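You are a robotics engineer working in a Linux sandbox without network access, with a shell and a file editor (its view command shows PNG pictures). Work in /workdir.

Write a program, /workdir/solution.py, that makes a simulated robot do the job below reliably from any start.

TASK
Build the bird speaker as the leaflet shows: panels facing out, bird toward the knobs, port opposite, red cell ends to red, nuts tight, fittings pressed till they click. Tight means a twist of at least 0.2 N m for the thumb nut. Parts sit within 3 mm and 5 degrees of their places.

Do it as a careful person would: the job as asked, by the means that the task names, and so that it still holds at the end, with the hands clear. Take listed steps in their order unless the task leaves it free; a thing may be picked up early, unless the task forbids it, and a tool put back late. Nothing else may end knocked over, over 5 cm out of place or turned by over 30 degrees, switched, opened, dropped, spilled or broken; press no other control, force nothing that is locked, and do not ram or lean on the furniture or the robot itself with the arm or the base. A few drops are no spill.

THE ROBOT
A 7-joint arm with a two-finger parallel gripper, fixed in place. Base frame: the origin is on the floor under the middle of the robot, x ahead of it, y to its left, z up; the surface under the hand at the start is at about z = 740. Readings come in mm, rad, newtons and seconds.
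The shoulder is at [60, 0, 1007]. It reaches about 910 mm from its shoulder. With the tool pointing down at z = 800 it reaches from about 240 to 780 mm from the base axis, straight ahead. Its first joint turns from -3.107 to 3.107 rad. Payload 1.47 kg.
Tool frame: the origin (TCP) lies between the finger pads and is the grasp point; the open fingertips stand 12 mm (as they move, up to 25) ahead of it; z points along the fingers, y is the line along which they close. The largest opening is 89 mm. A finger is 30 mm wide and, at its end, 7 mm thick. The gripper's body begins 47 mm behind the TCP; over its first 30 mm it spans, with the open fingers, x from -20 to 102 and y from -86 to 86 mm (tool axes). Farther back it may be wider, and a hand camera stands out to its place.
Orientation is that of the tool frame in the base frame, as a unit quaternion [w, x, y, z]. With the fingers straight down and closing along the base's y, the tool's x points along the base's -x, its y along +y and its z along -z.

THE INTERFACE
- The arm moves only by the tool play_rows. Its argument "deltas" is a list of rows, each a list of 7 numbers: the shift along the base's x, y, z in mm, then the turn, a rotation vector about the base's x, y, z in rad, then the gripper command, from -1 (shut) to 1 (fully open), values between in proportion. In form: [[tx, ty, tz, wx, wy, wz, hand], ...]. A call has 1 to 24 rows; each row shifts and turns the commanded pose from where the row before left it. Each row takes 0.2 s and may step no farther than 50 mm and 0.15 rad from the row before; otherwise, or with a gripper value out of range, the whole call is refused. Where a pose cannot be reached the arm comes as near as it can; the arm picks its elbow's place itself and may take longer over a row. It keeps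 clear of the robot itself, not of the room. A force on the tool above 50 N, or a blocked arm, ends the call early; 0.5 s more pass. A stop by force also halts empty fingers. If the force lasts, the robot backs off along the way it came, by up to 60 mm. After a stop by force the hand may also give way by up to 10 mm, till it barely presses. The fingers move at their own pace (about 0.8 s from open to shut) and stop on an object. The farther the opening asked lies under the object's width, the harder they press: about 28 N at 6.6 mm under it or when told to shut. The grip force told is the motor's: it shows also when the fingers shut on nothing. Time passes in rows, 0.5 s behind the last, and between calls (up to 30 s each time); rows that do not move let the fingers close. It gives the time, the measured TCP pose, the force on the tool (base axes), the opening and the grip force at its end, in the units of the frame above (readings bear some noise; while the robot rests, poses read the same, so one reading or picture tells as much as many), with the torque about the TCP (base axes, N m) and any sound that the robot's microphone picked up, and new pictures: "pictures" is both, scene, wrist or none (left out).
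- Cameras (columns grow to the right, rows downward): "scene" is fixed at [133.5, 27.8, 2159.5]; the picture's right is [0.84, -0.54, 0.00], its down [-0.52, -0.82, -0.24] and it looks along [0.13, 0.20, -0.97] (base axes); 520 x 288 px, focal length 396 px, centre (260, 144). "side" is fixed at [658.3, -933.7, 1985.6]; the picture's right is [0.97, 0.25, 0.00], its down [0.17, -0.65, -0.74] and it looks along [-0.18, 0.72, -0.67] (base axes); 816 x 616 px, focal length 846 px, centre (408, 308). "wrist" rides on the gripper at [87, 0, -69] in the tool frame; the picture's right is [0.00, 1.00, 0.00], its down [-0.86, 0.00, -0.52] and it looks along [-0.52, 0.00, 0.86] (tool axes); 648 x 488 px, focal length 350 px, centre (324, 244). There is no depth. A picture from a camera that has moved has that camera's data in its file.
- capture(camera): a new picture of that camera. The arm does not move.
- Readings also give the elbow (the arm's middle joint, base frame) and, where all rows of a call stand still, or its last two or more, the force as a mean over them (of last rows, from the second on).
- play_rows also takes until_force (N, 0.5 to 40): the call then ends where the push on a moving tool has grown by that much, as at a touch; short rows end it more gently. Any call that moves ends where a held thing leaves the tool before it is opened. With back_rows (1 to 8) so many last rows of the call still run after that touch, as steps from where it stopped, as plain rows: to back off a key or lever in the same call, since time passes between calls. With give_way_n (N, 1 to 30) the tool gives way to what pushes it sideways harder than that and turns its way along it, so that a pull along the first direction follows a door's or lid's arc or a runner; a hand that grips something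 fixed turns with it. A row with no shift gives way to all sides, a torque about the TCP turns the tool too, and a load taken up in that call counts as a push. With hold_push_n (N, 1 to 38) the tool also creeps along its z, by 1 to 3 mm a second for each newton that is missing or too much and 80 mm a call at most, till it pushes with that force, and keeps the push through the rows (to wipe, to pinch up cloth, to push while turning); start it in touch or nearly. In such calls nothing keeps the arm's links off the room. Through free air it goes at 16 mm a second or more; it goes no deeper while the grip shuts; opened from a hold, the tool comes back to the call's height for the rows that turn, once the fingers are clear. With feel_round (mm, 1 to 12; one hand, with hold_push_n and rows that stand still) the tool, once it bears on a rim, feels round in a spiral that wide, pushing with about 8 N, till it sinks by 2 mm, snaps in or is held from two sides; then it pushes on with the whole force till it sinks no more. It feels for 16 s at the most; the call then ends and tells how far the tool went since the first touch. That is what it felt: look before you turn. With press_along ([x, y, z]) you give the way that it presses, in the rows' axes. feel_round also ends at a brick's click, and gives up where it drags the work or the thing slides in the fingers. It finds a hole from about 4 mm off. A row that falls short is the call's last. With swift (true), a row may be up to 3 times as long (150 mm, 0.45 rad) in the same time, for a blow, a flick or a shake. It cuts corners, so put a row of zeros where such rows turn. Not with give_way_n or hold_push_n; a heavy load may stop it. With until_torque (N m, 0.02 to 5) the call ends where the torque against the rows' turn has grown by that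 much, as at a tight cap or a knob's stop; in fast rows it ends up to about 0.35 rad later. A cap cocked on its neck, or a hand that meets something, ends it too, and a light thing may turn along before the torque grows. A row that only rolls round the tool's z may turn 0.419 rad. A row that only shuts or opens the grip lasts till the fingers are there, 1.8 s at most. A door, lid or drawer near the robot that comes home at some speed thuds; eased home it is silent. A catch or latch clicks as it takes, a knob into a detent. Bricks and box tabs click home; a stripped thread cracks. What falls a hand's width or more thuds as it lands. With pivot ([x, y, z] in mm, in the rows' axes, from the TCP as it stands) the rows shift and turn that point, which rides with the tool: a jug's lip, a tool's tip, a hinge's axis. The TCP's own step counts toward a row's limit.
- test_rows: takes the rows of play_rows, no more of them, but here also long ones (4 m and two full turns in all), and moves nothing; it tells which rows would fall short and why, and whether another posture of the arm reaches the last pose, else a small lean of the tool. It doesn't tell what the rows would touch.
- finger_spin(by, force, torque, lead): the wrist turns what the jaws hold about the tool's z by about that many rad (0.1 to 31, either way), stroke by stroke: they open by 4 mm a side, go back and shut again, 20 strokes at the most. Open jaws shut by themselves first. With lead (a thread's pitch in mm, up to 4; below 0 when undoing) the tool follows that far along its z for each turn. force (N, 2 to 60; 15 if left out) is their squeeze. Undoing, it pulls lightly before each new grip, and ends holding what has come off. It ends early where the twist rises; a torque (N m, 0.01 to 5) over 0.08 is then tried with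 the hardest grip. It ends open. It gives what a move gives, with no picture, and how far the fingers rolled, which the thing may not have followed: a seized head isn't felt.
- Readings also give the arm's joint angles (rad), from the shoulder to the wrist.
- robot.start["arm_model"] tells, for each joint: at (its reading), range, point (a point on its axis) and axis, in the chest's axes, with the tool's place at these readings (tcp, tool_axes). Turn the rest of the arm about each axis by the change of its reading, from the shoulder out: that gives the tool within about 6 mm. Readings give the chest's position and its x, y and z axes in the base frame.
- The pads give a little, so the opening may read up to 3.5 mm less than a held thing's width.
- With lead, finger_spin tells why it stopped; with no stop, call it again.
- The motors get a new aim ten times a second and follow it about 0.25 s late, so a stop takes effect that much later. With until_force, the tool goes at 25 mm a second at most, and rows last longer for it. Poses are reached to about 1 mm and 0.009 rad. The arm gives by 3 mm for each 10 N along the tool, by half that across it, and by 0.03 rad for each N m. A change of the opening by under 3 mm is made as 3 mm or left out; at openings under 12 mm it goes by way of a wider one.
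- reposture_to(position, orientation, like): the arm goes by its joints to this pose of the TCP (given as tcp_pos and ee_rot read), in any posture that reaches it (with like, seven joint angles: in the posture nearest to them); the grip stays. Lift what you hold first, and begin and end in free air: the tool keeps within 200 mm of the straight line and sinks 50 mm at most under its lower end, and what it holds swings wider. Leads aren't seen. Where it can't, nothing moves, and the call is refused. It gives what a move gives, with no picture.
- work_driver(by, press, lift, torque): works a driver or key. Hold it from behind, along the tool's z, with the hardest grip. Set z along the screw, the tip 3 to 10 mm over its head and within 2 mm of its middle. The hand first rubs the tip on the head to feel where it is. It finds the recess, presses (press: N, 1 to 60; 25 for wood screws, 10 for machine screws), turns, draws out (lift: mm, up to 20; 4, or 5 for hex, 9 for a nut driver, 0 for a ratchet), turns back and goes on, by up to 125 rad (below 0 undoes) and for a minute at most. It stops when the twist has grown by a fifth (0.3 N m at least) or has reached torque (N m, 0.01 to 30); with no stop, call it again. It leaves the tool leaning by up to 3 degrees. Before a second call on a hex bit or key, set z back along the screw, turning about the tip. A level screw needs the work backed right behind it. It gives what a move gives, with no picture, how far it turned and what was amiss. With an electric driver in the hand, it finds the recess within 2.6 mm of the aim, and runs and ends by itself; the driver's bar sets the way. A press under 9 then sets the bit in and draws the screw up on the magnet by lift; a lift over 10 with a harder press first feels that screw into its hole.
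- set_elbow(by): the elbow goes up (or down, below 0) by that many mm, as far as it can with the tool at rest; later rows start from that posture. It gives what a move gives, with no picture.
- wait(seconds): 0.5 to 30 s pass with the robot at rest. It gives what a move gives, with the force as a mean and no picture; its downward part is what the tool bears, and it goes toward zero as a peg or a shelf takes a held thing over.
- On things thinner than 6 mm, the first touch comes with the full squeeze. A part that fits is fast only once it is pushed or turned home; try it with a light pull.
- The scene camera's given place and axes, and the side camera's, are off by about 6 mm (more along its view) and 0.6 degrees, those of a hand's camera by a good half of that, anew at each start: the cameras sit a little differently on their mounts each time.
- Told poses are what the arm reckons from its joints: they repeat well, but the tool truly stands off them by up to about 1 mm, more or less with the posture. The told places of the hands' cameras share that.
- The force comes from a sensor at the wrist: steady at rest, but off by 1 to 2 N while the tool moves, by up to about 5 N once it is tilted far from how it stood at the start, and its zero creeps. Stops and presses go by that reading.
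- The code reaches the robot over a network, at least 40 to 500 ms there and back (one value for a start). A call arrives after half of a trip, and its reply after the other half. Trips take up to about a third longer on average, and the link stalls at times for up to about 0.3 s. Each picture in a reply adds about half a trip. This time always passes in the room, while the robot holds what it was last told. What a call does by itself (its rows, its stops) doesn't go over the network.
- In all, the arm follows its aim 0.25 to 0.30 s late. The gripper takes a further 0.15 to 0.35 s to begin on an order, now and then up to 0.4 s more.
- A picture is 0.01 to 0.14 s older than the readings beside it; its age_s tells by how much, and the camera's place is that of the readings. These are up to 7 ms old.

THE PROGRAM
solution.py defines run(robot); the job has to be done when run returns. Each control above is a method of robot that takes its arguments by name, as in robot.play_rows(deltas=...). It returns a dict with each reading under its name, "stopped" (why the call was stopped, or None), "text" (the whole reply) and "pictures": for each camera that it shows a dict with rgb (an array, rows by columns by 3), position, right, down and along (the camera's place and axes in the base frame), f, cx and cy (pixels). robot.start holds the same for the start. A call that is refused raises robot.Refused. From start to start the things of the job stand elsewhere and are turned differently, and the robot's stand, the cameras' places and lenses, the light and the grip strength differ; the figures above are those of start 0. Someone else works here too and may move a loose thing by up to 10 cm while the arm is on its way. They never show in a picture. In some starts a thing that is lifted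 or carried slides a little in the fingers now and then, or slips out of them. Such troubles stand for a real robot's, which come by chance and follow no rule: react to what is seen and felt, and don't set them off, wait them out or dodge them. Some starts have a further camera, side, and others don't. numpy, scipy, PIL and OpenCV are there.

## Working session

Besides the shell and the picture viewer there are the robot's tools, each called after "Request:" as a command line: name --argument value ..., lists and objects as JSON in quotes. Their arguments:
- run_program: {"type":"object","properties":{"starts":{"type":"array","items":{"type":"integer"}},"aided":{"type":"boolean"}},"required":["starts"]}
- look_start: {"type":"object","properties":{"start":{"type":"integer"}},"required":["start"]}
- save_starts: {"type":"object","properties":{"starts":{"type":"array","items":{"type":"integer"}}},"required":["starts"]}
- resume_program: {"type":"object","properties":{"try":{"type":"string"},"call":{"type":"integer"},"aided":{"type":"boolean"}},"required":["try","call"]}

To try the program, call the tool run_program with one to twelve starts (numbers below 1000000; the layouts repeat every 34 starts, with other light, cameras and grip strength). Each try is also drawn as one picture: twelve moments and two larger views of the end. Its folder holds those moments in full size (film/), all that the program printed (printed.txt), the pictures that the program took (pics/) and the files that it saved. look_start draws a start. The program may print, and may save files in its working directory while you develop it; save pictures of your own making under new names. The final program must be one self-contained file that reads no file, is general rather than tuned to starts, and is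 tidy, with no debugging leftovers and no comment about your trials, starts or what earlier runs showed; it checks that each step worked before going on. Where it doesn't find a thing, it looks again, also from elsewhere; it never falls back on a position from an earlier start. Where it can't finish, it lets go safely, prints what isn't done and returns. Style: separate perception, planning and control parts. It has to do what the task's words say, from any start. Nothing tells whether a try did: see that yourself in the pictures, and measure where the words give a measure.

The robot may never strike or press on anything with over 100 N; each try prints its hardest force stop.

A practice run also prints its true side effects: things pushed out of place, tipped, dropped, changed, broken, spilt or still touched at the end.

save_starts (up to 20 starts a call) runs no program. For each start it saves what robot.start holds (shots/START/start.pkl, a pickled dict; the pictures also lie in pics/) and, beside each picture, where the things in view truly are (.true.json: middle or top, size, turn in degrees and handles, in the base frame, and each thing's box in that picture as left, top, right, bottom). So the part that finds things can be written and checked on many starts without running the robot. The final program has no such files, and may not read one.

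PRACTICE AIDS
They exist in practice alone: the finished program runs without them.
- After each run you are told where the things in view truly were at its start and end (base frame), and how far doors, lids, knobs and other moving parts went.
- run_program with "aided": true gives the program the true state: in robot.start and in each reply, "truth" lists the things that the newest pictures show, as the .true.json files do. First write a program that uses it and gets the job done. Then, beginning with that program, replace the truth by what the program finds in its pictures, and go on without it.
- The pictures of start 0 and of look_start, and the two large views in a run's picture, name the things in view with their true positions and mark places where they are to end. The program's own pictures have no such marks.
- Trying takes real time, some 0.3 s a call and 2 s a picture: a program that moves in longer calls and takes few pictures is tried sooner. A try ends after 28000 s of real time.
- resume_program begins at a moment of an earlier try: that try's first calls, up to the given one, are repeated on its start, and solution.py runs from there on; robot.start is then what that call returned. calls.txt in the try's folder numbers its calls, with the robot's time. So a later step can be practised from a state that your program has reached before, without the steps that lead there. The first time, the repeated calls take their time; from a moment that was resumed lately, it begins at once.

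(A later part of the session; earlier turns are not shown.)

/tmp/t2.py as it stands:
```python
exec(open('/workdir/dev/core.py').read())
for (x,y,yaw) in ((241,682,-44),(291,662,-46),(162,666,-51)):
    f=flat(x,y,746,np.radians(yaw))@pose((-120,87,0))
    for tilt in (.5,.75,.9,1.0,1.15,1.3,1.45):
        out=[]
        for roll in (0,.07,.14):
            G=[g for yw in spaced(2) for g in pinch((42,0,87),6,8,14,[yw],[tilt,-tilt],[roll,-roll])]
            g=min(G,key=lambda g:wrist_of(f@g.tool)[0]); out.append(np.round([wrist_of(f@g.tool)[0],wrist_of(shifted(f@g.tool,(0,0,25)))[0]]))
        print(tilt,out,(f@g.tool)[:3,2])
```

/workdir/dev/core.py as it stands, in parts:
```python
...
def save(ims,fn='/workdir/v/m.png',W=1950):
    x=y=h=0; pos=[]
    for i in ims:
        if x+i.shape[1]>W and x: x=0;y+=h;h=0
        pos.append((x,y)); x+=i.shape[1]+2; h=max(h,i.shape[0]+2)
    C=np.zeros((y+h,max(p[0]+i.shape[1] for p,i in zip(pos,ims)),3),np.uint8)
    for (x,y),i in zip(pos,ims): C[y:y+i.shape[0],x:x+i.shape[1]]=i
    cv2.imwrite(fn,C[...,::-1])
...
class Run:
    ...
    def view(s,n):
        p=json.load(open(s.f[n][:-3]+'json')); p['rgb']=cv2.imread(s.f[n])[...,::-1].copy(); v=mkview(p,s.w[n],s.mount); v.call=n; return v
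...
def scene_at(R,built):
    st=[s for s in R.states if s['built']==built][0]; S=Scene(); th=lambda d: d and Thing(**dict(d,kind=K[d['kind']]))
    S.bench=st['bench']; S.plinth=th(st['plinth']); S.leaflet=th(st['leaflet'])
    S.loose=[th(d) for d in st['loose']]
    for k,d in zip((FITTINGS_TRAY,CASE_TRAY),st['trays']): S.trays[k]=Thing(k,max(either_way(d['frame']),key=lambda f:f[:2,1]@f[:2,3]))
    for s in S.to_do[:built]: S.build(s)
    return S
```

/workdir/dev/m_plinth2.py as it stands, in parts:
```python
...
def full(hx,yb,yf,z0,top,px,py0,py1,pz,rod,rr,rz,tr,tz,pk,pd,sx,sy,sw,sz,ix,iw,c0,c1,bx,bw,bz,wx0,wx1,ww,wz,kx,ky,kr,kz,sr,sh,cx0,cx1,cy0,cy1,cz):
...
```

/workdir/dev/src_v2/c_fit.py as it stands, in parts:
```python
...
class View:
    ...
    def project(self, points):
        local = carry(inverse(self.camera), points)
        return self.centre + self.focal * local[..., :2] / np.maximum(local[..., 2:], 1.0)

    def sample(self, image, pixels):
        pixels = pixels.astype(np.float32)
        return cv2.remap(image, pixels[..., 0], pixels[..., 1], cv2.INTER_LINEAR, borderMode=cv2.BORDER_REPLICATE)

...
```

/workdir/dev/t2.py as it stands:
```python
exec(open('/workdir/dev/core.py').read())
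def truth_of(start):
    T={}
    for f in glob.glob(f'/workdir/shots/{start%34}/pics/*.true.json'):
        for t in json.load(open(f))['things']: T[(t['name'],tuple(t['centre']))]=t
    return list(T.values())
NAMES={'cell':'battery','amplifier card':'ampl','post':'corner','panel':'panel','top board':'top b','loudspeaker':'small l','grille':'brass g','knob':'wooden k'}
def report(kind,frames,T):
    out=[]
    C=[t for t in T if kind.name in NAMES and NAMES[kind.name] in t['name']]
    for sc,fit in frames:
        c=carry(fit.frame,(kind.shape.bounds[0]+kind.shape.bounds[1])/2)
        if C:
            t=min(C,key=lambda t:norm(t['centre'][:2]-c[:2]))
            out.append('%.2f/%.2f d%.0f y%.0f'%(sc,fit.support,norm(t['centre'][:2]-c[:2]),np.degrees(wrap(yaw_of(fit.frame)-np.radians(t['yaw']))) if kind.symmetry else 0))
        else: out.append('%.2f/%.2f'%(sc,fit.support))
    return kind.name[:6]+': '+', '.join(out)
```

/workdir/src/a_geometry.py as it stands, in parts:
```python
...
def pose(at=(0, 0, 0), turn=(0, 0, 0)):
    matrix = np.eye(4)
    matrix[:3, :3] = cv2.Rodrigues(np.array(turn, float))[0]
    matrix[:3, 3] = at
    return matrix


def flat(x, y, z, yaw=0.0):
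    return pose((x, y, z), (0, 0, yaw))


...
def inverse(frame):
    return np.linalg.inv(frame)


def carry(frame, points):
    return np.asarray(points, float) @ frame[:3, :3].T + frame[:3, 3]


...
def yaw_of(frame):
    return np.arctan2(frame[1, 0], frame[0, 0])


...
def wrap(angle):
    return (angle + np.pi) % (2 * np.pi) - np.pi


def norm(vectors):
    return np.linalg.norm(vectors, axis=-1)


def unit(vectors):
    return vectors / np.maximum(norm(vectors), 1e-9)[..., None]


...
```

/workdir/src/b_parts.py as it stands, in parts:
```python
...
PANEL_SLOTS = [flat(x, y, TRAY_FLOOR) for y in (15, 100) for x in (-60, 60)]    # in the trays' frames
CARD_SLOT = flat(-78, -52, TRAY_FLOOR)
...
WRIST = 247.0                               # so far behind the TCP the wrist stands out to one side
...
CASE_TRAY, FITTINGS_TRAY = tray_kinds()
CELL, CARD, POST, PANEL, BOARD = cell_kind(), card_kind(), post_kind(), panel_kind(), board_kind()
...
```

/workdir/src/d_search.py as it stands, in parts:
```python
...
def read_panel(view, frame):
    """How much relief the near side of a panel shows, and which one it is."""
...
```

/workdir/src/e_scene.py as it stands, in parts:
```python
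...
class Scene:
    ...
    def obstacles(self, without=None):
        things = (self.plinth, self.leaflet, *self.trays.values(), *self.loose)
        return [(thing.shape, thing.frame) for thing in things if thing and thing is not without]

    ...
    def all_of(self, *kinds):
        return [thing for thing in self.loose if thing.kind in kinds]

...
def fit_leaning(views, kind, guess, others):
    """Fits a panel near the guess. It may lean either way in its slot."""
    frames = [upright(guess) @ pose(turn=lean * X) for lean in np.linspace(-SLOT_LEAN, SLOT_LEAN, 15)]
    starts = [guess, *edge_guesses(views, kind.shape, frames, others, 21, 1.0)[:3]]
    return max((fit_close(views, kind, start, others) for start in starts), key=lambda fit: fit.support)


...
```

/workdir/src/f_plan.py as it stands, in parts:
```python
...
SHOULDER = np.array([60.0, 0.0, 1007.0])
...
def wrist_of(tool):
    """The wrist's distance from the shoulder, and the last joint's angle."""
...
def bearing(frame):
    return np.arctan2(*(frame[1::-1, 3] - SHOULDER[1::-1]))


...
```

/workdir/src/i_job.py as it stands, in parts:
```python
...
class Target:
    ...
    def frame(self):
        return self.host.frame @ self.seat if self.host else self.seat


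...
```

```bash
cd /workdir && cat dev/build.py dev/wrap.py dev/core.py dev/ed.py dev/lg.sh dev/tt.py dev/pv.py; ls runs
```

```text
import sys,glob,pickle,base64,argparse
a=argparse.ArgumentParser(); a.add_argument('--run'); a.add_argument('--step',type=int); a.add_argument('--stop',type=int,default=99); a.add_argument('--extra'); a=a.parse_args()
s=''.join(open(f).read() for f in sorted(glob.glob('/workdir/src/[a-y]_*.py')))+open('/workdir/dev/wrap.py').read()
st=''
if a.run:
    S=[x for x in pickle.load(open(glob.glob(f'/workdir/runs/{a.run}*/states.pkl')[0],'rb')) if x['built']==a.step][0]
    st=base64.b64encode(pickle.dumps(S)).decode(); print('resume at call',S['call'])
s+=f'\nSTATE={st!r}\nSTOP={a.stop}\n'
if a.extra: s+=open(a.extra).read()
open('/workdir/solution.py','w').write(s); compile(s,'s','exec')


# ---- development harness ----
import pickle, base64, traceback
np.set_printoptions(suppress=True, linewidth=250, precision=2)
_log = open("log.txt", "w"); _n = [0]; _k = [0]
_KINDS = {k.name: k for k in (PLINTH, LEAFLET, CASE_TRAY, FITTINGS_TRAY, CELL, CARD, POST, PANEL, BOARD, NUT, SPEAKER, GRILLE, KNOB)}
def _fmt(a):
    if isinstance(a, (float, np.floating)): return "%.2f" % a
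    if isinstance(a, np.ndarray) and a.shape == (6,): return "[%.1f %.1f %.1f | %.0f %.0f %.0f]" % (*a[:3], *(1000 * a[3:]))
    return str(a).replace("\n", " ")
def note(*a): print(_n[0], *map(_fmt, a), file=_log, flush=True)
def show(name, views, items, crop=True):
    for view in views:
        s = 2
        im = cv2.resize(view.rgb, None, fx=s, fy=s, interpolation=cv2.INTER_CUBIC)
        for shape, frame in items:
            P, T = visible_edges(view, shape, frame, [o for o in items if o[1] is not frame])
            for u, v in (view.project(carry(frame, P)) + .5) * s - .5: im[int(round(v)):int(round(v)) + 2, int(round(u)):int(round(u)) + 2] = (0, 255, 0)
        _k[0] += 1
        cv2.imwrite("o_%04d_%03d_%s.jpg" % (view.call, _k[0], name), im[..., ::-1], [1, 85])
_vi = View.__init__
def _vinit(self, picture, opening, mount): _vi(self, picture, opening, mount); self.rgb = picture["rgb"]; self.call = _n[0]
View.__init__ = _vinit
_tr = open("trace.txt", "w")
def trace(*a): print(_n[0], *map(_fmt, a), file=_tr, flush=True)
def state(b, name, target):
    arm = b.arm
    note(name, twist_of(inverse(target.frame) @ arm.tool @ b.hold.held), np.round(arm.force, 1), "c%d" % arm.clicks, "w%.1f" % arm.opening,
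         *[line[:60].replace("stopped in row", "row") for line in arm.reply["text"].split("\n") if not re.match(r"(t:|tcp_pos|ee_rot|force|mean force|moment|width|grip_force|joint|elbow|chest|strokes)", line)])
def _state(b):
    th = lambda t: t and dict(kind=t.kind.name, frame=t.frame, face=t.face)
    s = b.scene
    return dict(call=_n[0], mount=b.arm.mount, offsets=b.arm.offsets, hand=b.arm.hand, aim=b.arm.aim, tare=b.arm.tare, bench=s.bench, plinth=th(s.plinth), leaflet=th(s.leaflet),
                loose=[th(t) for t in s.loose], trays=[th(t) for t in s.trays.values()], built=20 - len(s.to_do))
_states = []
def checkpoint(b, step):
    _states.append(pickle.loads(pickle.dumps(_state(b)))); pickle.dump(_states, open("states.pkl", "wb"))
    note("=====", 20 - len(b.scene.to_do), step.name, "t", b.arm.reply["t"])
    if 20 - len(b.scene.to_do) >= STOP: raise SystemExit
def _restore(b, st):
    th = lambda d: d and Thing(**dict(d, kind=_KINDS[d["kind"]]))
    s = b.scene; _n[0] = st["call"]
    b.arm.mount[:] = st["mount"]; b.arm.offsets = list(st["offsets"]); b.arm.hand = st["hand"]; b.arm.aim = st["aim"]; b.arm.tare = st.get("tare", np.zeros(3))
    s.bench = st["bench"]; s.plinth = th(st["plinth"]); s.leaflet = th(st["leaflet"])
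    s.loose = [th(d) for d in st["loose"]]
    for k, d in zip((FITTINGS_TRAY, CASE_TRAY), st["trays"]): s.trays[k] = Thing(k, max(either_way(d["frame"]), key=lambda f: f[:2, 1] @ f[:2, 3]))
    for step in s.to_do[:st["built"]]: s.build(step)
class _Robot:
    def __init__(self, robot): self._r = robot; self.start = robot.start; self.Refused = robot.Refused; self.calls = open("replies.txt", "w"); self.pics = {}
    def __getattr__(self, name):
        def call(**k):
            _n[0] += 1
            o = getattr(self._r, name)(**k)
            p = (o.get("pictures") or {}).get("wrist")
            if p: self.pics[_n[0]] = o["width"]; pickle.dump(self.pics, open("widths.pkl", "wb"))
            rows = k.pop("deltas", None)
            print(_n[0], name, k, "" if rows is None else "%d rows %s hand %.2f" % (len(rows), np.sum(rows, 0)[:6], rows[-1][6]), "->", o["text"].replace("\n", " | ")[:900],
                  *([[(t["name"][:9], *t.get("centre", ()), t.get("yaw"), t.get("tilt")) for t in o["truth"]]] if o.get("truth") else []), file=self.calls, flush=True)
            return o
        return call
def run(robot):
    if STATE and not robot.start.get("pictures"): robot.start["pictures"] = robot.capture(camera="wrist")["pictures"]
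    b = Builder(_Robot(robot))
    if STATE: _restore(b, pickle.loads(base64.b64decode(STATE)))
    try: b.run()
    except SystemExit: pass
    except Exception: note(traceback.format_exc()); print(traceback.format_exc()[-160:])
    print("built", 20 - len(b.scene.to_do))
import sys,pickle,glob,time
for f in sorted(glob.glob('/workdir/src/[a-y]_*.py')): exec(compile(open(f).read(),f,'exec'))
def note(*a): print(*a) if VERBOSE else None
def show(*a): pass
trace=show; VERBOSE=False
import os; os.system('rm -f /workdir/v/m.png')
np.set_printoptions(suppress=True,linewidth=200,precision=3)
def load(run): return pickle.load(open(f'/workdir/runs/{run}/log.pkl','rb'))
def truth(L):
    T={}
    for e in L:
        for t in e['truth'] or []: T[(t['name'],tuple(t['centre']))]=t
    return list(T.values())
def mkview(pic,w,mount):
    v=View(pic,w,mount); v.rgb=pic['rgb']; return v
def views(L,name,mount): return [mkview(e['pic'],e['w'],mount) for e in L if e['name']==name]
def overlay(view,items,s=3,others=(),crop=True,pad=25):
    im=cv2.resize(view.rgb,None,fx=s,fy=s,interpolation=cv2.INTER_CUBIC); A=[]
    for shape,frame in items:
        P,T=visible_edges(view,shape,frame,[o for o in list(items)+list(others) if o[1] is not frame])
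        if not len(P): continue
        uv=(view.project(carry(frame,P))+.5)*s-.5; A.append(uv); k=2 if s>1.4 else 1
        for u,v in uv: im[int(round(v)):int(round(v))+k,int(round(u)):int(round(u))+k]=(0,255,0)
    if crop and A:
        A=np.vstack(A); lo=np.maximum(A.min(0)-pad,0).astype(int); hi=(A.max(0)+pad).astype(int); im=im[lo[1]:hi[1],lo[0]:hi[0]]
    return im
def save(ims,fn='/workdir/v/m.png',W=1950):
    x=y=h=0; pos=[]
    for i in ims:
        if x+i.shape[1]>W and x: x=0;y+=h;h=0
        pos.append((x,y)); x+=i.shape[1]+2; h=max(h,i.shape[0]+2)
    C=np.zeros((y+h,max(p[0]+i.shape[1] for p,i in zip(pos,ims)),3),np.uint8)
    for (x,y),i in zip(pos,ims): C[y:y+i.shape[0],x:x+i.shape[1]]=i
    cv2.imwrite(fn,C[...,::-1])
import json
class Run:
    def __init__(s,name):
        s.d=sorted(glob.glob(f'/workdir/runs/{name}*'))[0]; s.w=pickle.load(open(s.d+'/widths.pkl','rb'))
        fs=sorted(glob.glob(s.d+'/pics/*_wrist.png'),key=lambda f:int(f.split('/')[-1].split('_')[0]))
        s.f=dict(zip(s.w,fs[len(fs)-len(s.w):]))
        try: s.states=pickle.load(open(s.d+'/states.pkl','rb')); s.mount=s.states[0]['mount'].copy()
        except Exception: s.states=[]; s.mount=np.eye(4)
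        s.truth=[]
        for l in open(s.d+'/replies.txt'):
            if "[('" in l: s.truth.append((int(l.split()[0]),eval(l[l.index("[('"):])))
    def view(s,n):
        p=json.load(open(s.f[n][:-3]+'json')); p['rgb']=cv2.imread(s.f[n])[...,::-1].copy(); v=mkview(p,s.w[n],s.mount); v.call=n; return v
def gam(im,g=.6): return (255*(im/255.)**g).astype(np.uint8)
def zoom(im,s): return cv2.resize(im,None,fx=s,fy=s,interpolation=cv2.INTER_CUBIC)
K={k.name:k for k in (*PARTS,CASE_TRAY,FITTINGS_TRAY,PLINTH,LEAFLET)}
def scene_at(R,built):
    st=[s for s in R.states if s['built']==built][0]; S=Scene(); th=lambda d: d and Thing(**dict(d,kind=K[d['kind']]))
    S.bench=st['bench']; S.plinth=th(st['plinth']); S.leaflet=th(st['leaflet'])
    S.loose=[th(d) for d in st['loose']]
    for k,d in zip((FITTINGS_TRAY,CASE_TRAY),st['trays']): S.trays[k]=Thing(k,max(either_way(d['frame']),key=lambda f:f[:2,1]@f[:2,3]))
    for s in S.to_do[:built]: S.build(s)
    return S
def sub(f,a,b,c=1):
    f='/workdir/src/'+[x for x in __import__('os').listdir('/workdir/src') if x.startswith(f+'_')][0]
    s=open(f).read(); assert a in s,(f,a); assert c==0 or s.count(a)==1,(f,s.count(a),a); open(f,'w').write(s.replace(a,b))
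def cut(f,a,b,new):
    f='/workdir/src/'+[x for x in __import__('os').listdir('/workdir/src') if x.startswith(f+'_')][0]
    s=open(f).read(); i=s.index(a); j=s.index(b,i+1) if b else len(s); open(f,'w').write(s[:i]+new+s[j:])
#!/bin/bash
# lg.sh RUN FROM TO : compact log
awk -v a=${2:-0} -v b=${3:-99999} '$1>=a && $1<=b' /workdir/runs/$1*/log.txt | grep -v "^[0-9]* found" | sed -e "s/stopped in row [0-9]*: the force on the tool changed by as much as was asked.*/TOUCH/; s/ None \[\]//; s/'mean force: [^']*',* *//; s/  */ /g; s/clicks /c/; s/, / /g" | cut -c1-${W:-210}
# tt.py RUN name from to: truth series, printing changes
exec(open('/workdir/dev/core.py').read())
import re
R=Run(sys.argv[1]); last=None; tool={}
for l in open(R.d+'/replies.txt'):
    m=re.search(r'tcp_pos: (\[[^\]]*\]) \| ee_rot: (\[[^\]]*\])',l)
    if m: tool[int(l.split()[0])]=pose(eval(m[1]),Rotation.from_quat(np.roll(eval(m[2]),-1)).as_rotvec())
for n,T in R.truth:
    if int(sys.argv[3])<=n<=int(sys.argv[4]):
        P=[(t[0][:4],*map(int,t[1:])) for t in T if re.search(sys.argv[2],t[0])]
        if P!=last: print(n,str(P).replace("'",'').replace(',',''),'roll %.1f'%np.degrees(np.arcsin(tool[n][2,1])))
        last=P
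# pv.py RUN scale n n n : raw wrist pictures
exec(open('/workdir/dev/core.py').read())
R=Run(sys.argv[1]); s=float(sys.argv[2]); ims=[]
for a in sys.argv[3:]:
    n=int(a.split(':')[0]); n=min(k for k in R.f if k>=n); im=R.view(n).rgb
    if ':' in a: x0,y0,x1,y1=eval(a.split(':')[1]); im=im[y0:y1,x0:x1]
    im=zoom(im,s).copy(); cv2.putText(im,str(n),(3,14),0,.5,(255,255,0)); ims.append(im)
save(ims,W=1400)
002_start1
003_start1
004_start0
004_start11
004_start15
005_start1
006_start11
007_start0
008_start19
008_start2
008_start3
008_start34
008_start39
008_start46
008_start7
008_start9
009_start0
010_start0
011_start0
012_start0
013_start0
014_start0
015_start0
016_start0
017_start0
018_start1
018_start2
018_start3
018_start4
018_start6
018_start7
019_start1
019_start2
019_start3
019_start4
019_start6
019_start7
020_start4
020_start7
021_start0
021_start10
021_start11
021_start12
021_start13
021_start14
021_start15
021_start16
021_start17
021_start5
021_start8
021_start9
022_start0
023_start0
024_start0
025_start0
```

```bash
cd /workdir && for r in runs/018* runs/019* runs/020* runs/021*; do echo "== $r $(grep -c '=====' $r/log.txt)"; grep SETBACK $r/log.txt | cut -c1-90 | head -4; done
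```

```text
== runs/018_start1 1
44 SETBACK the cell has not gone down to its seat None
50 SETBACK the cell is not where it was seen [280.94 441.75 779.21]
84 SETBACK the cell is not fast None
117 SETBACK the cell is not fast None
== runs/018_start2 9
209 SETBACK a panel is not where it was seen [151.99 763.09 745.47]
248 SETBACK the slot is not where it was seen None
271 SETBACK the panel does not go in None
293 SETBACK the panel does not go in None
== runs/018_start3 6
146 SETBACK the post is not where it was seen [-89.95 614.32 745.94]
151 SETBACK the post is not where it was seen [-90.27 613.58 745.88]
156 SETBACK the post is not where it was seen [-90.8  613.64 745.84]
161 SETBACK the post is not where it was seen [-90.47 613.63 745.75]
== runs/018_start4 2
18 SETBACK the cell is not where it was seen [441.9  248.98 755.18]
24 SETBACK the cell is not where it was seen [442.12 248.94 755.14]
53 SETBACK the cell is not where it was seen [415.99 226.92 755.06]
59 SETBACK the cell is not where it was seen [416.11 226.77 755.11]
== runs/018_start6 1
17 SETBACK the cell is not where it was seen [628.11 218.59 755.26]
23 SETBACK the cell is not where it was seen [628.13 218.48 755.18]
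29 SETBACK the cell is not where it was seen [628.36 218.49 755.17]
35 SETBACK the cell is not where it was seen [628.26 218.41 755.16]
== runs/018_start7 9
245 SETBACK the slot is not where it was seen None
281 SETBACK the panel does not go in None
318 SETBACK the panel does not go in None
349 SETBACK the panel does not go in None
== runs/019_start1 19
261 SETBACK the panel does not go in None
298 SETBACK the panel does not go in None
325 SETBACK the panel is not where it was seen [ 84.61 590.39 746.27]
375 SETBACK the panel is not where it was seen [ 57.34 736.46 746.47]
== runs/019_start2 20
339 SETBACK the panel does not go in None
370 SETBACK the panel is not where it was seen [215.51 827.37 745.13]
504 SETBACK the thumb nut is not where it was seen [512.89 238.89 745.53]
== runs/019_start3 20
162 SETBACK the post is not where it was seen [-35.33 648.41 745.82]
249 SETBACK the panel does not go in None
281 SETBACK the panel does not go in None
== runs/019_start4 10
242 SETBACK the panel is not where it was seen [164.66 724.23 746.43]
280 SETBACK the panel does not go in None
296 SETBACK the arm does not get to its place None
358 SETBACK the panel does not go in None
== runs/019_start6 20
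75 SETBACK the amplifier card has left the fingers None
112 SETBACK the amplifier card does not go in None
138 SETBACK the amplifier card does not go in None
191 SETBACK the amplifier card does not go in None
== runs/019_start7 10
273 SETBACK the panel does not go in None
306 SETBACK the panel does not go in None
379 SETBACK the panel is not where it was seen [299.28 669.13 746.  ]
409 SETBACK no grip takes the panel to its place [270.88 809.84 746.  ]
== runs/020_start4 11
245 SETBACK the arm was stopped: stopped in row 5: the held thing left the tool; the comma
402 SETBACK the rosette panel is not to be seen None
431 SETBACK the rosette panel is not to be seen None
460 SETBACK the rosette panel is not to be seen None
== runs/020_start7 12
== runs/021_start0 20
287 SETBACK the panel does not go in None
== runs/021_start10 11
327 SETBACK the panel does not go in None
346 SETBACK the panel does not go in None
377 SETBACK the panel is not where it was seen [262.47 643.06 746.46]
406 SETBACK the rosette panel is not to be seen None
== runs/021_start11 20
== runs/021_start12 20
== runs/021_start13 20
== runs/021_start14 11
356 SETBACK the arm was stopped: stopped in row 5: the held thing left the tool; the comma
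386 SETBACK the rosette panel is not to be seen None
412 SETBACK the rosette panel is not to be seen None
441 SETBACK the rosette panel is not to be seen None
== runs/021_start15 17
518 SETBACK the arm was stopped: stopped in row 1: the held thing left the tool; the comma
529 SETBACK the arm was stopped: stopped in row 12: the held thing left the tool; the comm
561 SETBACK the loudspeaker is not to be seen None
593 SETBACK the loudspeaker is not to be seen None
== runs/021_start16 7
148 SETBACK the arm was stopped: stopped in row 6: the held thing left the tool; the comma
273 SETBACK the post is not to be seen None
298 SETBACK the post is not to be seen None
322 SETBACK the post is not to be seen None
== runs/021_start17 16
455 SETBACK the thumb nut has slid too far in the fingers None
487 SETBACK the thumb nut has slid too far in the fingers None
512 SETBACK the thumb nut has slid too far in the fingers None
543 SETBACK the thumb nut has slid too far in the fingers None
== runs/021_start5 16
78 SETBACK the cell does not go in None
343 SETBACK the arm was stopped: stopped in row 11: the arm was blocked (arm near the robo
602 SETBACK the arm does not get to its place None
608 SETBACK the thumb nut lies oddly in the hand None
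== runs/021_start8 20
262 SETBACK the arm was stopped: stopped in row 5: the held thing left the tool; the comma
445 SETBACK the arm was stopped: stopped in row 5: the held thing left the tool; the comma
516 SETBACK the thumb nut is not where it was seen [459.72 206.86 746.36]
523 SETBACK something is in the way of the thumb nut [512.97 196.81 746.46]
== runs/021_start9 20
```

```bash
cd /workdir && cat dev/x3.py | head -60; cat dev/pa.py; cat /tmp/q8.py
```

```text
def _exp(self):
    arm, scene = self.arm, self.scene
    tray = scene.trays[CASE_TRAY].frame
    jobs = [(SPEAKER,-60,55,1.4),(GRILLE,60,55,1.4),(NUT,-90,-45,1.4),(NUT,-30,-45,1.4),(NUT,30,-45,1.4),(NUT,-60,-110,1.3),(KNOB,90,-45,1.4),(KNOB,60,-110,1.4)]
    for kind,x,y,tilt in jobs:
        part = scene.all_of(kind)[0]
        grips=[g for g in kind.grips if g.tool[2,0]<-0.25] or kind.grips
        try: self.fetch(part, twins(kind, part.frame), grips)
        except Setback as e: note("EXP fail",e); continue
        at = pose(carry(tray,(x,y,0)))
        tool = flat(*at[:2,3], scene.bench+125, bearing(at)+np.pi) @ DOWNWARD
        if abs(wrist_of(tool)[1])>1.5: tool = turned(tool,np.pi)
        self.travel(shifted(tool,90*Z))
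        sg = 1 if (tool@pose(turn=.5*Y))[2,0]>0 else -1
        arm.move([shifted(tool,90*Z)@pose(turn=sg*tilt/2*Y), tool@pose(turn=sg*tilt*Y)])
        note("EXP",kind.name,arm.tool[:3,2],(arm.tool@self.hold.held)[:3,2])
        arm.open_to(FULL_OPENING); self.hold=None
        arm.move([shifted(tool,90*Z)@pose(turn=sg*tilt/2*Y), shifted(tool,90*Z)])
    for h in (35,-60):
        for y in (-60,40): self.look_round(carry(tray,(0,y,0)), h)
Builder.run=_exp
exec(open('/workdir/dev/plan_all.py').read().split("if __name__")[0])
def desc(p): 
    g=p.grip; t=np.arccos(-g.tool[2,2])
    return '%.0f'%p.cost+('t%.1f'%t if t>.01 else '')+('r%.2f'%g.tip if g.tip else '')+('*' if g.cost>3*t+12*abs(g.tip)+.01 else '')
LEAN=float(os.environ.get('LEAN',0))
for s in range(20)[int(sys.argv[1])::2]:
    S=scene_of(s); L=[]; t0=time.time()
    for p in S.all_of(PANEL):
        sg=np.sign(p.frame[:2,1]@(p.frame[:2,3]-SHOULDER[:2])); p.frame=p.frame@pose(turn=-sg*LEAN*X)
    g=plan_plinth_place(S); mv=''
    if g is not None: mv='mv%.0f,%.2f'%(distance(g,S.plinth.frame),angle_between(g,S.plinth.frame)); S.plinth.frame=g
    for step in list(S.to_do):
        goals=twins(step.kind,S.plinth.frame@step.seat); best=None
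        for part in [t for t in S.all_of(step.kind) if t.face==step.face]:
            p=plan_transfer(part.kind,part.frame,goals,S.obstacles(without=part),740,straight(part.kind.grips) if part.kind is PANEL else part.kind.grips)
            if p and (best is None or p.cost<best[0].cost): best=(p,part)
        tag=''
        if step.kind is PANEL and (best is None or best[0].cost>8):
            if best: tag='('+desc(best[0])+')'
            part=min([t for t in S.all_of(step.kind) if t.face==step.face],key=lambda t:norm(t.frame[:2,3]-SHOULDER[:2]))
            slots=[f@flat(0,0,0,y) for f in S.slots for y in spaced(2) if plan_transfer(PANEL,f@flat(0,0,0,y),goals,S.obstacles(without=part),740,straight(PANEL.grips))]
            p=plan_transfer(PANEL,part.frame,slots,S.obstacles(without=part),740,PANEL.grips)
            if p: best=(p,part); tag+='P'
            else:
                p=plan_transfer(PANEL,part.frame,goals,S.obstacles(without=part),740,PANEL.grips)
                if p: best=(p,part); tag+='D'
        if best is None: L.append(step.name[:3]+'!!!'); part=[t for t in S.all_of(step.kind) if t.face==step.face][0]
        else:
            p,part=best; L.append(tag+desc(p))
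        if step.kind is PANEL: S.slots.append(upright(part.frame))
        S.loose.remove(part); S.build(step)
    print(s,mv,'c',*L[:2],'k',L[2],'P',*L[3:7],'pan',*L[7:11],'b',L[11],'n',*L[12:16],'s',L[16],'g',L[17],'kn',*L[18:],'%.0fs'%(time.time()-t0),flush=True)
exec(open('/workdir/dev/core.py').read())
R=Run('025_start0'); R0=Run('021_start0'); R.mount=R0.mount; ks=sorted(R.f)[-12:]; S=scene_at(R0,12); S.loose=[]
T=[t for t in R.truth[-1][1] if t[0][:4] in('smal','bras','wood','thum')]; KN={'smal':SPEAKER,'bras':GRILLE,'wood':KNOB,'thum':NUT}; ims=[]
V=[R.view(n) for n in ks[3:6]]; V0=[R.view(n) for n in ks[:3]]
for t in T:
    k=KN[t[0][:4]]; t0=time.time(); c=np.array(t[1:4]); W=V if carry(inverse(S.trays[CASE_TRAY].frame),c)[1]>-30 else V0
    G=fallen_guesses(W,k,[S.bench+5],c,25,S.obstacles()); t1=time.time()
    F=sorted([fit_fallen(W,k,g,S.obstacles()) for g in G[:12]],key=lambda f:-merit(W,k,f))
    print(t,len(G),'%.1f %.1fs'%(t1-t0,time.time()-t1))
    for f in F[:3]: print('    m%.2f s%.2f'%(merit(W,k,f),f.support),carry(f.frame,np.mean(k.shape.bounds,0)).round(1),'tilt %.0f'%np.degrees(tilt_of(f.frame)),'%.2f'%mark_evidence(W,k,f.frame) if k.fall.mark else '','%.2f'%mark_evidence(W,k,end_for_end(k,f.frame)) if k.fall.mark else '')
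    if F: ims+=[overlay(v,[(k.shape,F[0].frame)],3,pad=15) for v in W[:2]]
save(ims,W=1300)
```

View /workdir/start0/pics/000_side.png

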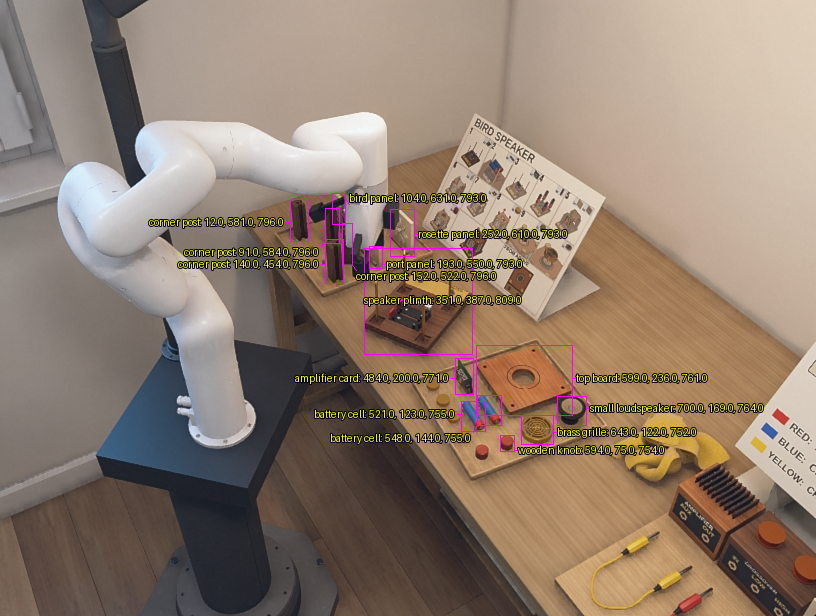

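```bash
cd /workdir && cat dev/plan_all.py | head -40; ls shots | head -30; cat shots/0/pics/000_side.true.json 2>/dev/null | head -c 600 || ls shots/0
```

```text
exec(open('/workdir/dev/t2.py').read())
LEAF={19:(547,454,-49),2:(539,631,-41),3:(368,575,-43),0:(443,562,-40),5:(416,657,-44),12:(474,480,-44),7:(645,594,-45),9:(438,512,-37)}
def scene_of(s):
    T=truth_of(s); S=Scene(); g=lambda n:[t for t in T if n in t['name']]
    P=g('plinth')[0]; S.plinth=Thing(PLINTH,flat(*P['centre'][:2],740,np.radians(P['yaw']))@flat(0,23.5,0))
    B=g('top b')[0]; B=flat(*B['centre'][:2],740,np.radians(B['yaw']))
    for k,xy in ((BOARD,[(0,0)]),(CELL,[(40,-98),(40,-132)]),(SPEAKER,[(115,37)]),(GRILLE,[(117,-37)]),(NUT,[(73,-167),(28,-167),(-17,-167),(-62,-167)]),(KNOB,[(124,-157),(124,-105)]),(CARD,[(-43,-107)])):
        S.loose+=[Thing(k,B@flat(*p,k.stands)) for p in xy]
    for t in g('corner'): S.loose.append(Thing(POST,flat(*t['centre'][:2],746,np.radians(t['yaw']))))
    for t in g('panel'): S.loose.append(Thing(PANEL,flat(*t['centre'][:2],746,np.radians(t['yaw']))@flat(0,2,0),t['name'].split()[0]))
    if s in LEAF: S.leaflet=Thing(LEAFLET,flat(*LEAF[s][:2],740,np.radians(LEAF[s][2])))
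    else: S.leaflet=Thing(LEAFLET,flat(*S.plinth.frame[:2,3],740,-np.pi/4)@flat(0,150,0))
    return S
if __name__=='__main__':
  for s in range(20)[int(sys.argv[1])::2]:
    S=scene_of(s); L=[]; t0=time.time()
    for step in leaflet_steps():
        goals=twins(step.kind,S.plinth.frame@step.seat); best=None
        for part in [t for t in S.all_of(step.kind) if t.face==step.face]:
            p=plan_transfer(part.kind,part.frame,goals,S.obstacles(without=part),740,straight(part.kind.grips) if part.kind is PANEL else part.kind.grips)
            if p and (best is None or p.cost<best[0].cost): best=(p,part)
        tag=''
        if best is None and step.kind is PANEL:
            part=min([t for t in S.all_of(step.kind) if t.face==step.face],key=lambda t:norm(t.frame[:2,3]-SHOULDER[:2]))
            slots=[f@flat(0,0,0,y) for f in S.slots for y in spaced(2) if plan_transfer(PANEL,f@flat(0,0,0,y),goals,S.obstacles(without=part),740,straight(PANEL.grips))]
            p=plan_transfer(PANEL,part.frame,slots,S.obstacles(without=part),740,PANEL.grips)
            if p: best=(p,part); tag='R'
        if best is None: L.append(step.name[:3]+'!!!'); part=[t for t in S.all_of(step.kind) if t.face==step.face][0]
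        else:
            p,part=best; L.append(tag+'%.0f'%p.cost+('t%.1f'%(p.grip.cost/3) if p.grip.cost else ''))
        if step.kind is PANEL: S.slots.append(part.frame)
        S.loose.remove(part); S.build(step)
    print(s,'c',*L[:2],'k',L[2],'P',*L[3:7],'pan',*L[7:11],'b',L[11],'n',*L[12:16],'s',L[16],'g',L[17],'kn',*L[18:],'%.0fs'%(time.time()-t0),flush=True)
0
1
10
11
12
13
14
15
16
17
18
19
2
3
4
5
6
7
8
9
{"time_s": 0.0, "things": [{"name": "speaker plinth", "centre": [351.0, 387.0, 809.0], "size": [154.0, 201.0, 139.0], "yaw": 163.0, "tilt": 0, "foot_top_z": [740.0, 879.0], "box": [364, 248, 472, 354]}, {"name": "corner post", "centre": [12.0, 581.0, 796.0], "size": [26.0, 26.0, 100.0], "yaw": -45.0, "tilt": 0, "foot_top_z": [746.0, 846.0], "box": [290, 199, 308, 241]}, {"name": "corner post", "centre": [91.0, 584.0, 796.0], "size": [26.0, 26.0, 100.0], "yaw": -154.0, "tilt": 0, "foot_top_z": [746.0, 846.0], "box": [325, 208, 339, 243]}, {"name": "corner post", "centre": [152.0, 522.0, 796.0],
```

```bash
cd /workdir && cat > /tmp/w1.py <<'EOF'
exec(open('/workdir/dev/core.py').read())
UPPER_ARM, FOREARM = 297.7, 351.2
def wrist2(tool):
    axis = tool[:3, 2]
    flange = tool[:3, 3] - WRIST * axis - SHOULDER
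    ahead = unit(flange * (1, 1, 0))
    span = norm(flange - 76 * ahead)
    slope = np.arcsin(flange[2] / span) - np.arccos(min((span ** 2 + FOREARM ** 2 - UPPER_ARM ** 2) / (2 * span * FOREARM), 1)) - 0.22
    hinge, left = np.cross(ahead * np.cos(slope) + Z * np.sin(slope), axis), np.cross(Z, ahead)
    outward = unit(np.cross(axis, np.copysign(1, hinge @ left) * hinge + 0.1 * left))
    return norm(flange - 76 * outward), np.arctan2(-outward @ tool[:3, 1], outward @ tool[:3, 0])
for r in ['023_start0','024_start0','025_start0','021_start0','021_start9','021_start12']:
    last=None;k=0
    for l in open(f'/workdir/runs/{r}/replies.txt'):
        m=re.search(r'tcp_pos: (\[[^\]]*\]) \| ee_rot: (\[[^\]]*\]).*joint angles: (\[[^\]]*\])',l)
        if not m: continue
        T=pose(eval(m[1]),Rotation.from_quat(np.roll(eval(m[2]),-1)).as_rotvec()); q=np.array(eval(m[3])); t=np.arccos(-T[2,2])
        if t>0.85 and (last is None or norm(q-last)>.5) and k<7:
            k+=1;last=q; print(r,l.split()[0],'t%.2f'%t,'az %.1f'%wrap(np.arctan2(T[1,2],T[0,2])-bearing(T)),q.round(2),'old %.0f %.2f'%wrist_of(T),'new %.0f %.2f'%wrist2(T))
for s in [0,5,8,9,10,11,12,13,14,15,16,17]:
    R=Run('021_start%d'%s if s!=1 else ''); R=Run([d for d in os.listdir('/workdir/runs') if d=='021_start%d'%s][0]); S=scene_at(R,0); t=S.trays[CASE_TRAY].frame
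    print(s,[('%.0f'%norm((t@p)[:2,3]-SHOULDER[:2]),'%.2f'%wrap(yaw_of(t)+np.pi/2-bearing(t@p))) for p in PANEL_SLOTS], 'card %.0f %.2f'%(norm((S.trays[FITTINGS_TRAY].frame@CARD_SLOT)[:2,3]-SHOULDER[:2]),wrap(yaw_of(S.trays[FITTINGS_TRAY].frame)+np.pi/2-bearing(S.trays[FITTINGS_TRAY].frame@CARD_SLOT))))
EOF
python3 /tmp/w1.py | tr -d "',"
```

```text
024_start0 363 t1.66 az 0.0 [ 1.29  1.03  0.35  2.08 -0.14 -1.58 -0.29] old 368 -3.14 new 435 -0.01
025_start0 364 t1.41 az 0.0 [ 1.68  0.92 -0.28  2.02  0.01 -1.18  0.22] old 440 -3.10 new 449 0.00
025_start0 411 t0.94 az 0.0 [ 1.84  0.07 -0.39  2.22  3.05  0.08 -0.89] old 292 2.11 new 292 2.14
025_start0 412 t1.25 az -0.0 [ 2.74  0.4  -1.25  2.5   3.06  0.73  2.22] old 328 1.71 new 302 -1.37
025_start0 415 t0.93 az 0.0 [ 2.9   0.3  -1.39  2.29  2.45  0.18 -0.06] old 293 2.07 new 293 2.14
025_start0 428 t1.30 az 0.0 [ 1.83  0.69 -0.2   2.49 -0.01 -1.33  0.13] old 333 -3.06 new 328 0.00
025_start0 442 t1.40 az -0.0 [ 1.21  0.76  0.13  2.59 -0.01 -1.6  -0.1 ] old 272 3.10 new 300 -0.00
025_start0 454 t0.94 az 0.0 [ 1.93 -0.09 -0.44  2.86  0.07 -0.58  2.06] old 223 2.13 new 223 2.14
0 [(639 -0.71) (569 -0.55) (706 -0.63) (643 -0.48)] card 474 0.23
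5 [(762 -0.84) (676 -0.73) (820 -0.77) (742 -0.65)] card 484 -0.05
8 [(681 -0.61) (620 -0.45) (752 -0.55) (698 -0.40)] card 512 0.22
9 [(680 -0.84) (596 -0.71) (739 -0.76) (663 -0.62)] card 375 0.26
10 [(736 -0.66) (669 -0.52) (805 -0.60) (744 -0.47)] card 554 0.26
11 [(685 -0.73) (612 -0.58) (751 -0.65) (685 -0.51)] card 438 0.38
12 [(625 -0.68) (558 -0.51) (694 -0.60) (634 -0.44)] card 432 0.27
13 [(692 -0.82) (610 -0.68) (753 -0.73) (678 -0.60)] card 450 0.15
14 [(734 -0.75) (658 -0.62) (798 -0.68) (729 -0.55)] card 456 0.11
15 [(751 -0.74) (676 -0.61) (816 -0.67) (747 -0.54)] card 480 0.29
16 [(687 -0.70) (617 -0.55) (754 -0.63) (691 -0.49)] card 523 0.23
17 [(715 -0.75) (639 -0.61) (779 -0.67) (710 -0.54)] card 440 0.08
```

```bash
cd /workdir && cat > /tmp/r1.py <<'EOF'
exec(open('/workdir/dev/core.py').read())
ims=[]
for run in ['021_start9','021_start12']:
    R=Run(run); S=scene_at(R,8); S7=scene_at(R,7)
    calls=[int(l.split()[0]) for l in open(R.d+'/log.txt') if ' panel ' in l and '=====' not in l and 'SETB' not in l and 'found' not in l]
    print(calls)
    for n in calls:
        v=R.view(n)
        # the panel nearest the picture's middle
        P=min(S7.all_of(PANEL),key=lambda p:norm(v.project(carry(p.frame,(0,0,55)))-v.centre))
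        f=fit_leaning([v],PANEL,P.frame,S7.obstacles(without=P)).frame
        if (v.eye-f[:3,3])@f[:3,1]>0: f=f@flat(0,0,0,np.pi)
        x,z=np.meshgrid(np.arange(-50,50,.25),np.arange(97,-3,-.25))
        im=v.sample(v.rgb,v.project(carry(f,np.dstack([x,np.full(x.shape,-8.),z])))).copy()
        if im[120:280,120:280].std()<9: continue
        im=np.clip((im-im.mean())*2.2+150,0,255).astype(np.uint8)
        for k in range(8,400,40): im[:6,k-8]=255; im[388-k+8,:6]=255
        ims.append(im)
save(ims[:6],W=1250)
EOF
python3 /tmp/r1.py
```

```text
[215, 216, 217, 218]
[207, 208, 209, 210]
```

View /workdir/v/m.png

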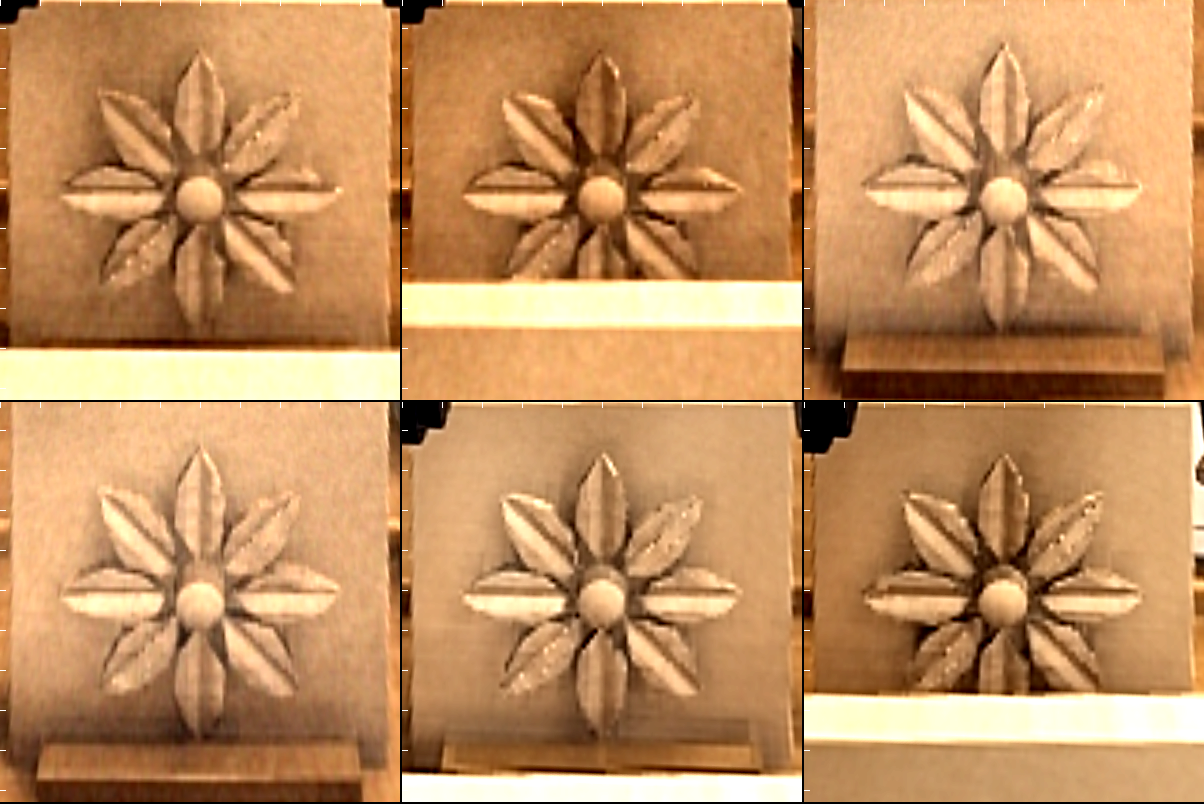

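```bash
cd /workdir && cat > /tmp/r1.py <<'EOF'
exec(open('/workdir/dev/core.py').read())
ims={}
for run in ['021_start9','021_start12','021_start11','021_start13']:
    R=Run(run); S7=scene_at(R,7)
    calls=[int(l.split()[0]) for l in open(R.d+'/log.txt') if ' panel ' in l and '=====' not in l and 'SETB' not in l and 'found' not in l]
    for n in calls:
      v=R.view(n)
      for P in S7.all_of(PANEL):
        f=P.frame
        if (v.eye-f[:3,3])@f[:3,1]>0: f=f@flat(0,0,0,np.pi)
        if norm(carry(inverse(f),v.eye)[:2]-(0,-170))>45: continue
        f=fit_leaning([v],PANEL,f,S7.obstacles(without=P)).frame
        nm=read_panel(v,f)[1]
        x,z=np.meshgrid(np.arange(-50,50,.3),np.arange(97,-3,-.3))
        im=v.sample(v.rgb,v.project(carry(f,np.dstack([x,np.full(x.shape,-9.),z])))).copy()
        im=np.clip((im-im.mean())*1.8+150,0,255).astype(np.uint8)
        for k in range(0,100,10): im[:6,int(k/.3)]=255; im[min(int((97-k)/.3),333),:6]=255
        ims.setdefault(nm,[]).append(im)
save(ims['bird'][:3]+ims['port'][:1],W=1400)
EOF
python3 /tmp/r1.py
```

```text
(no output)
```

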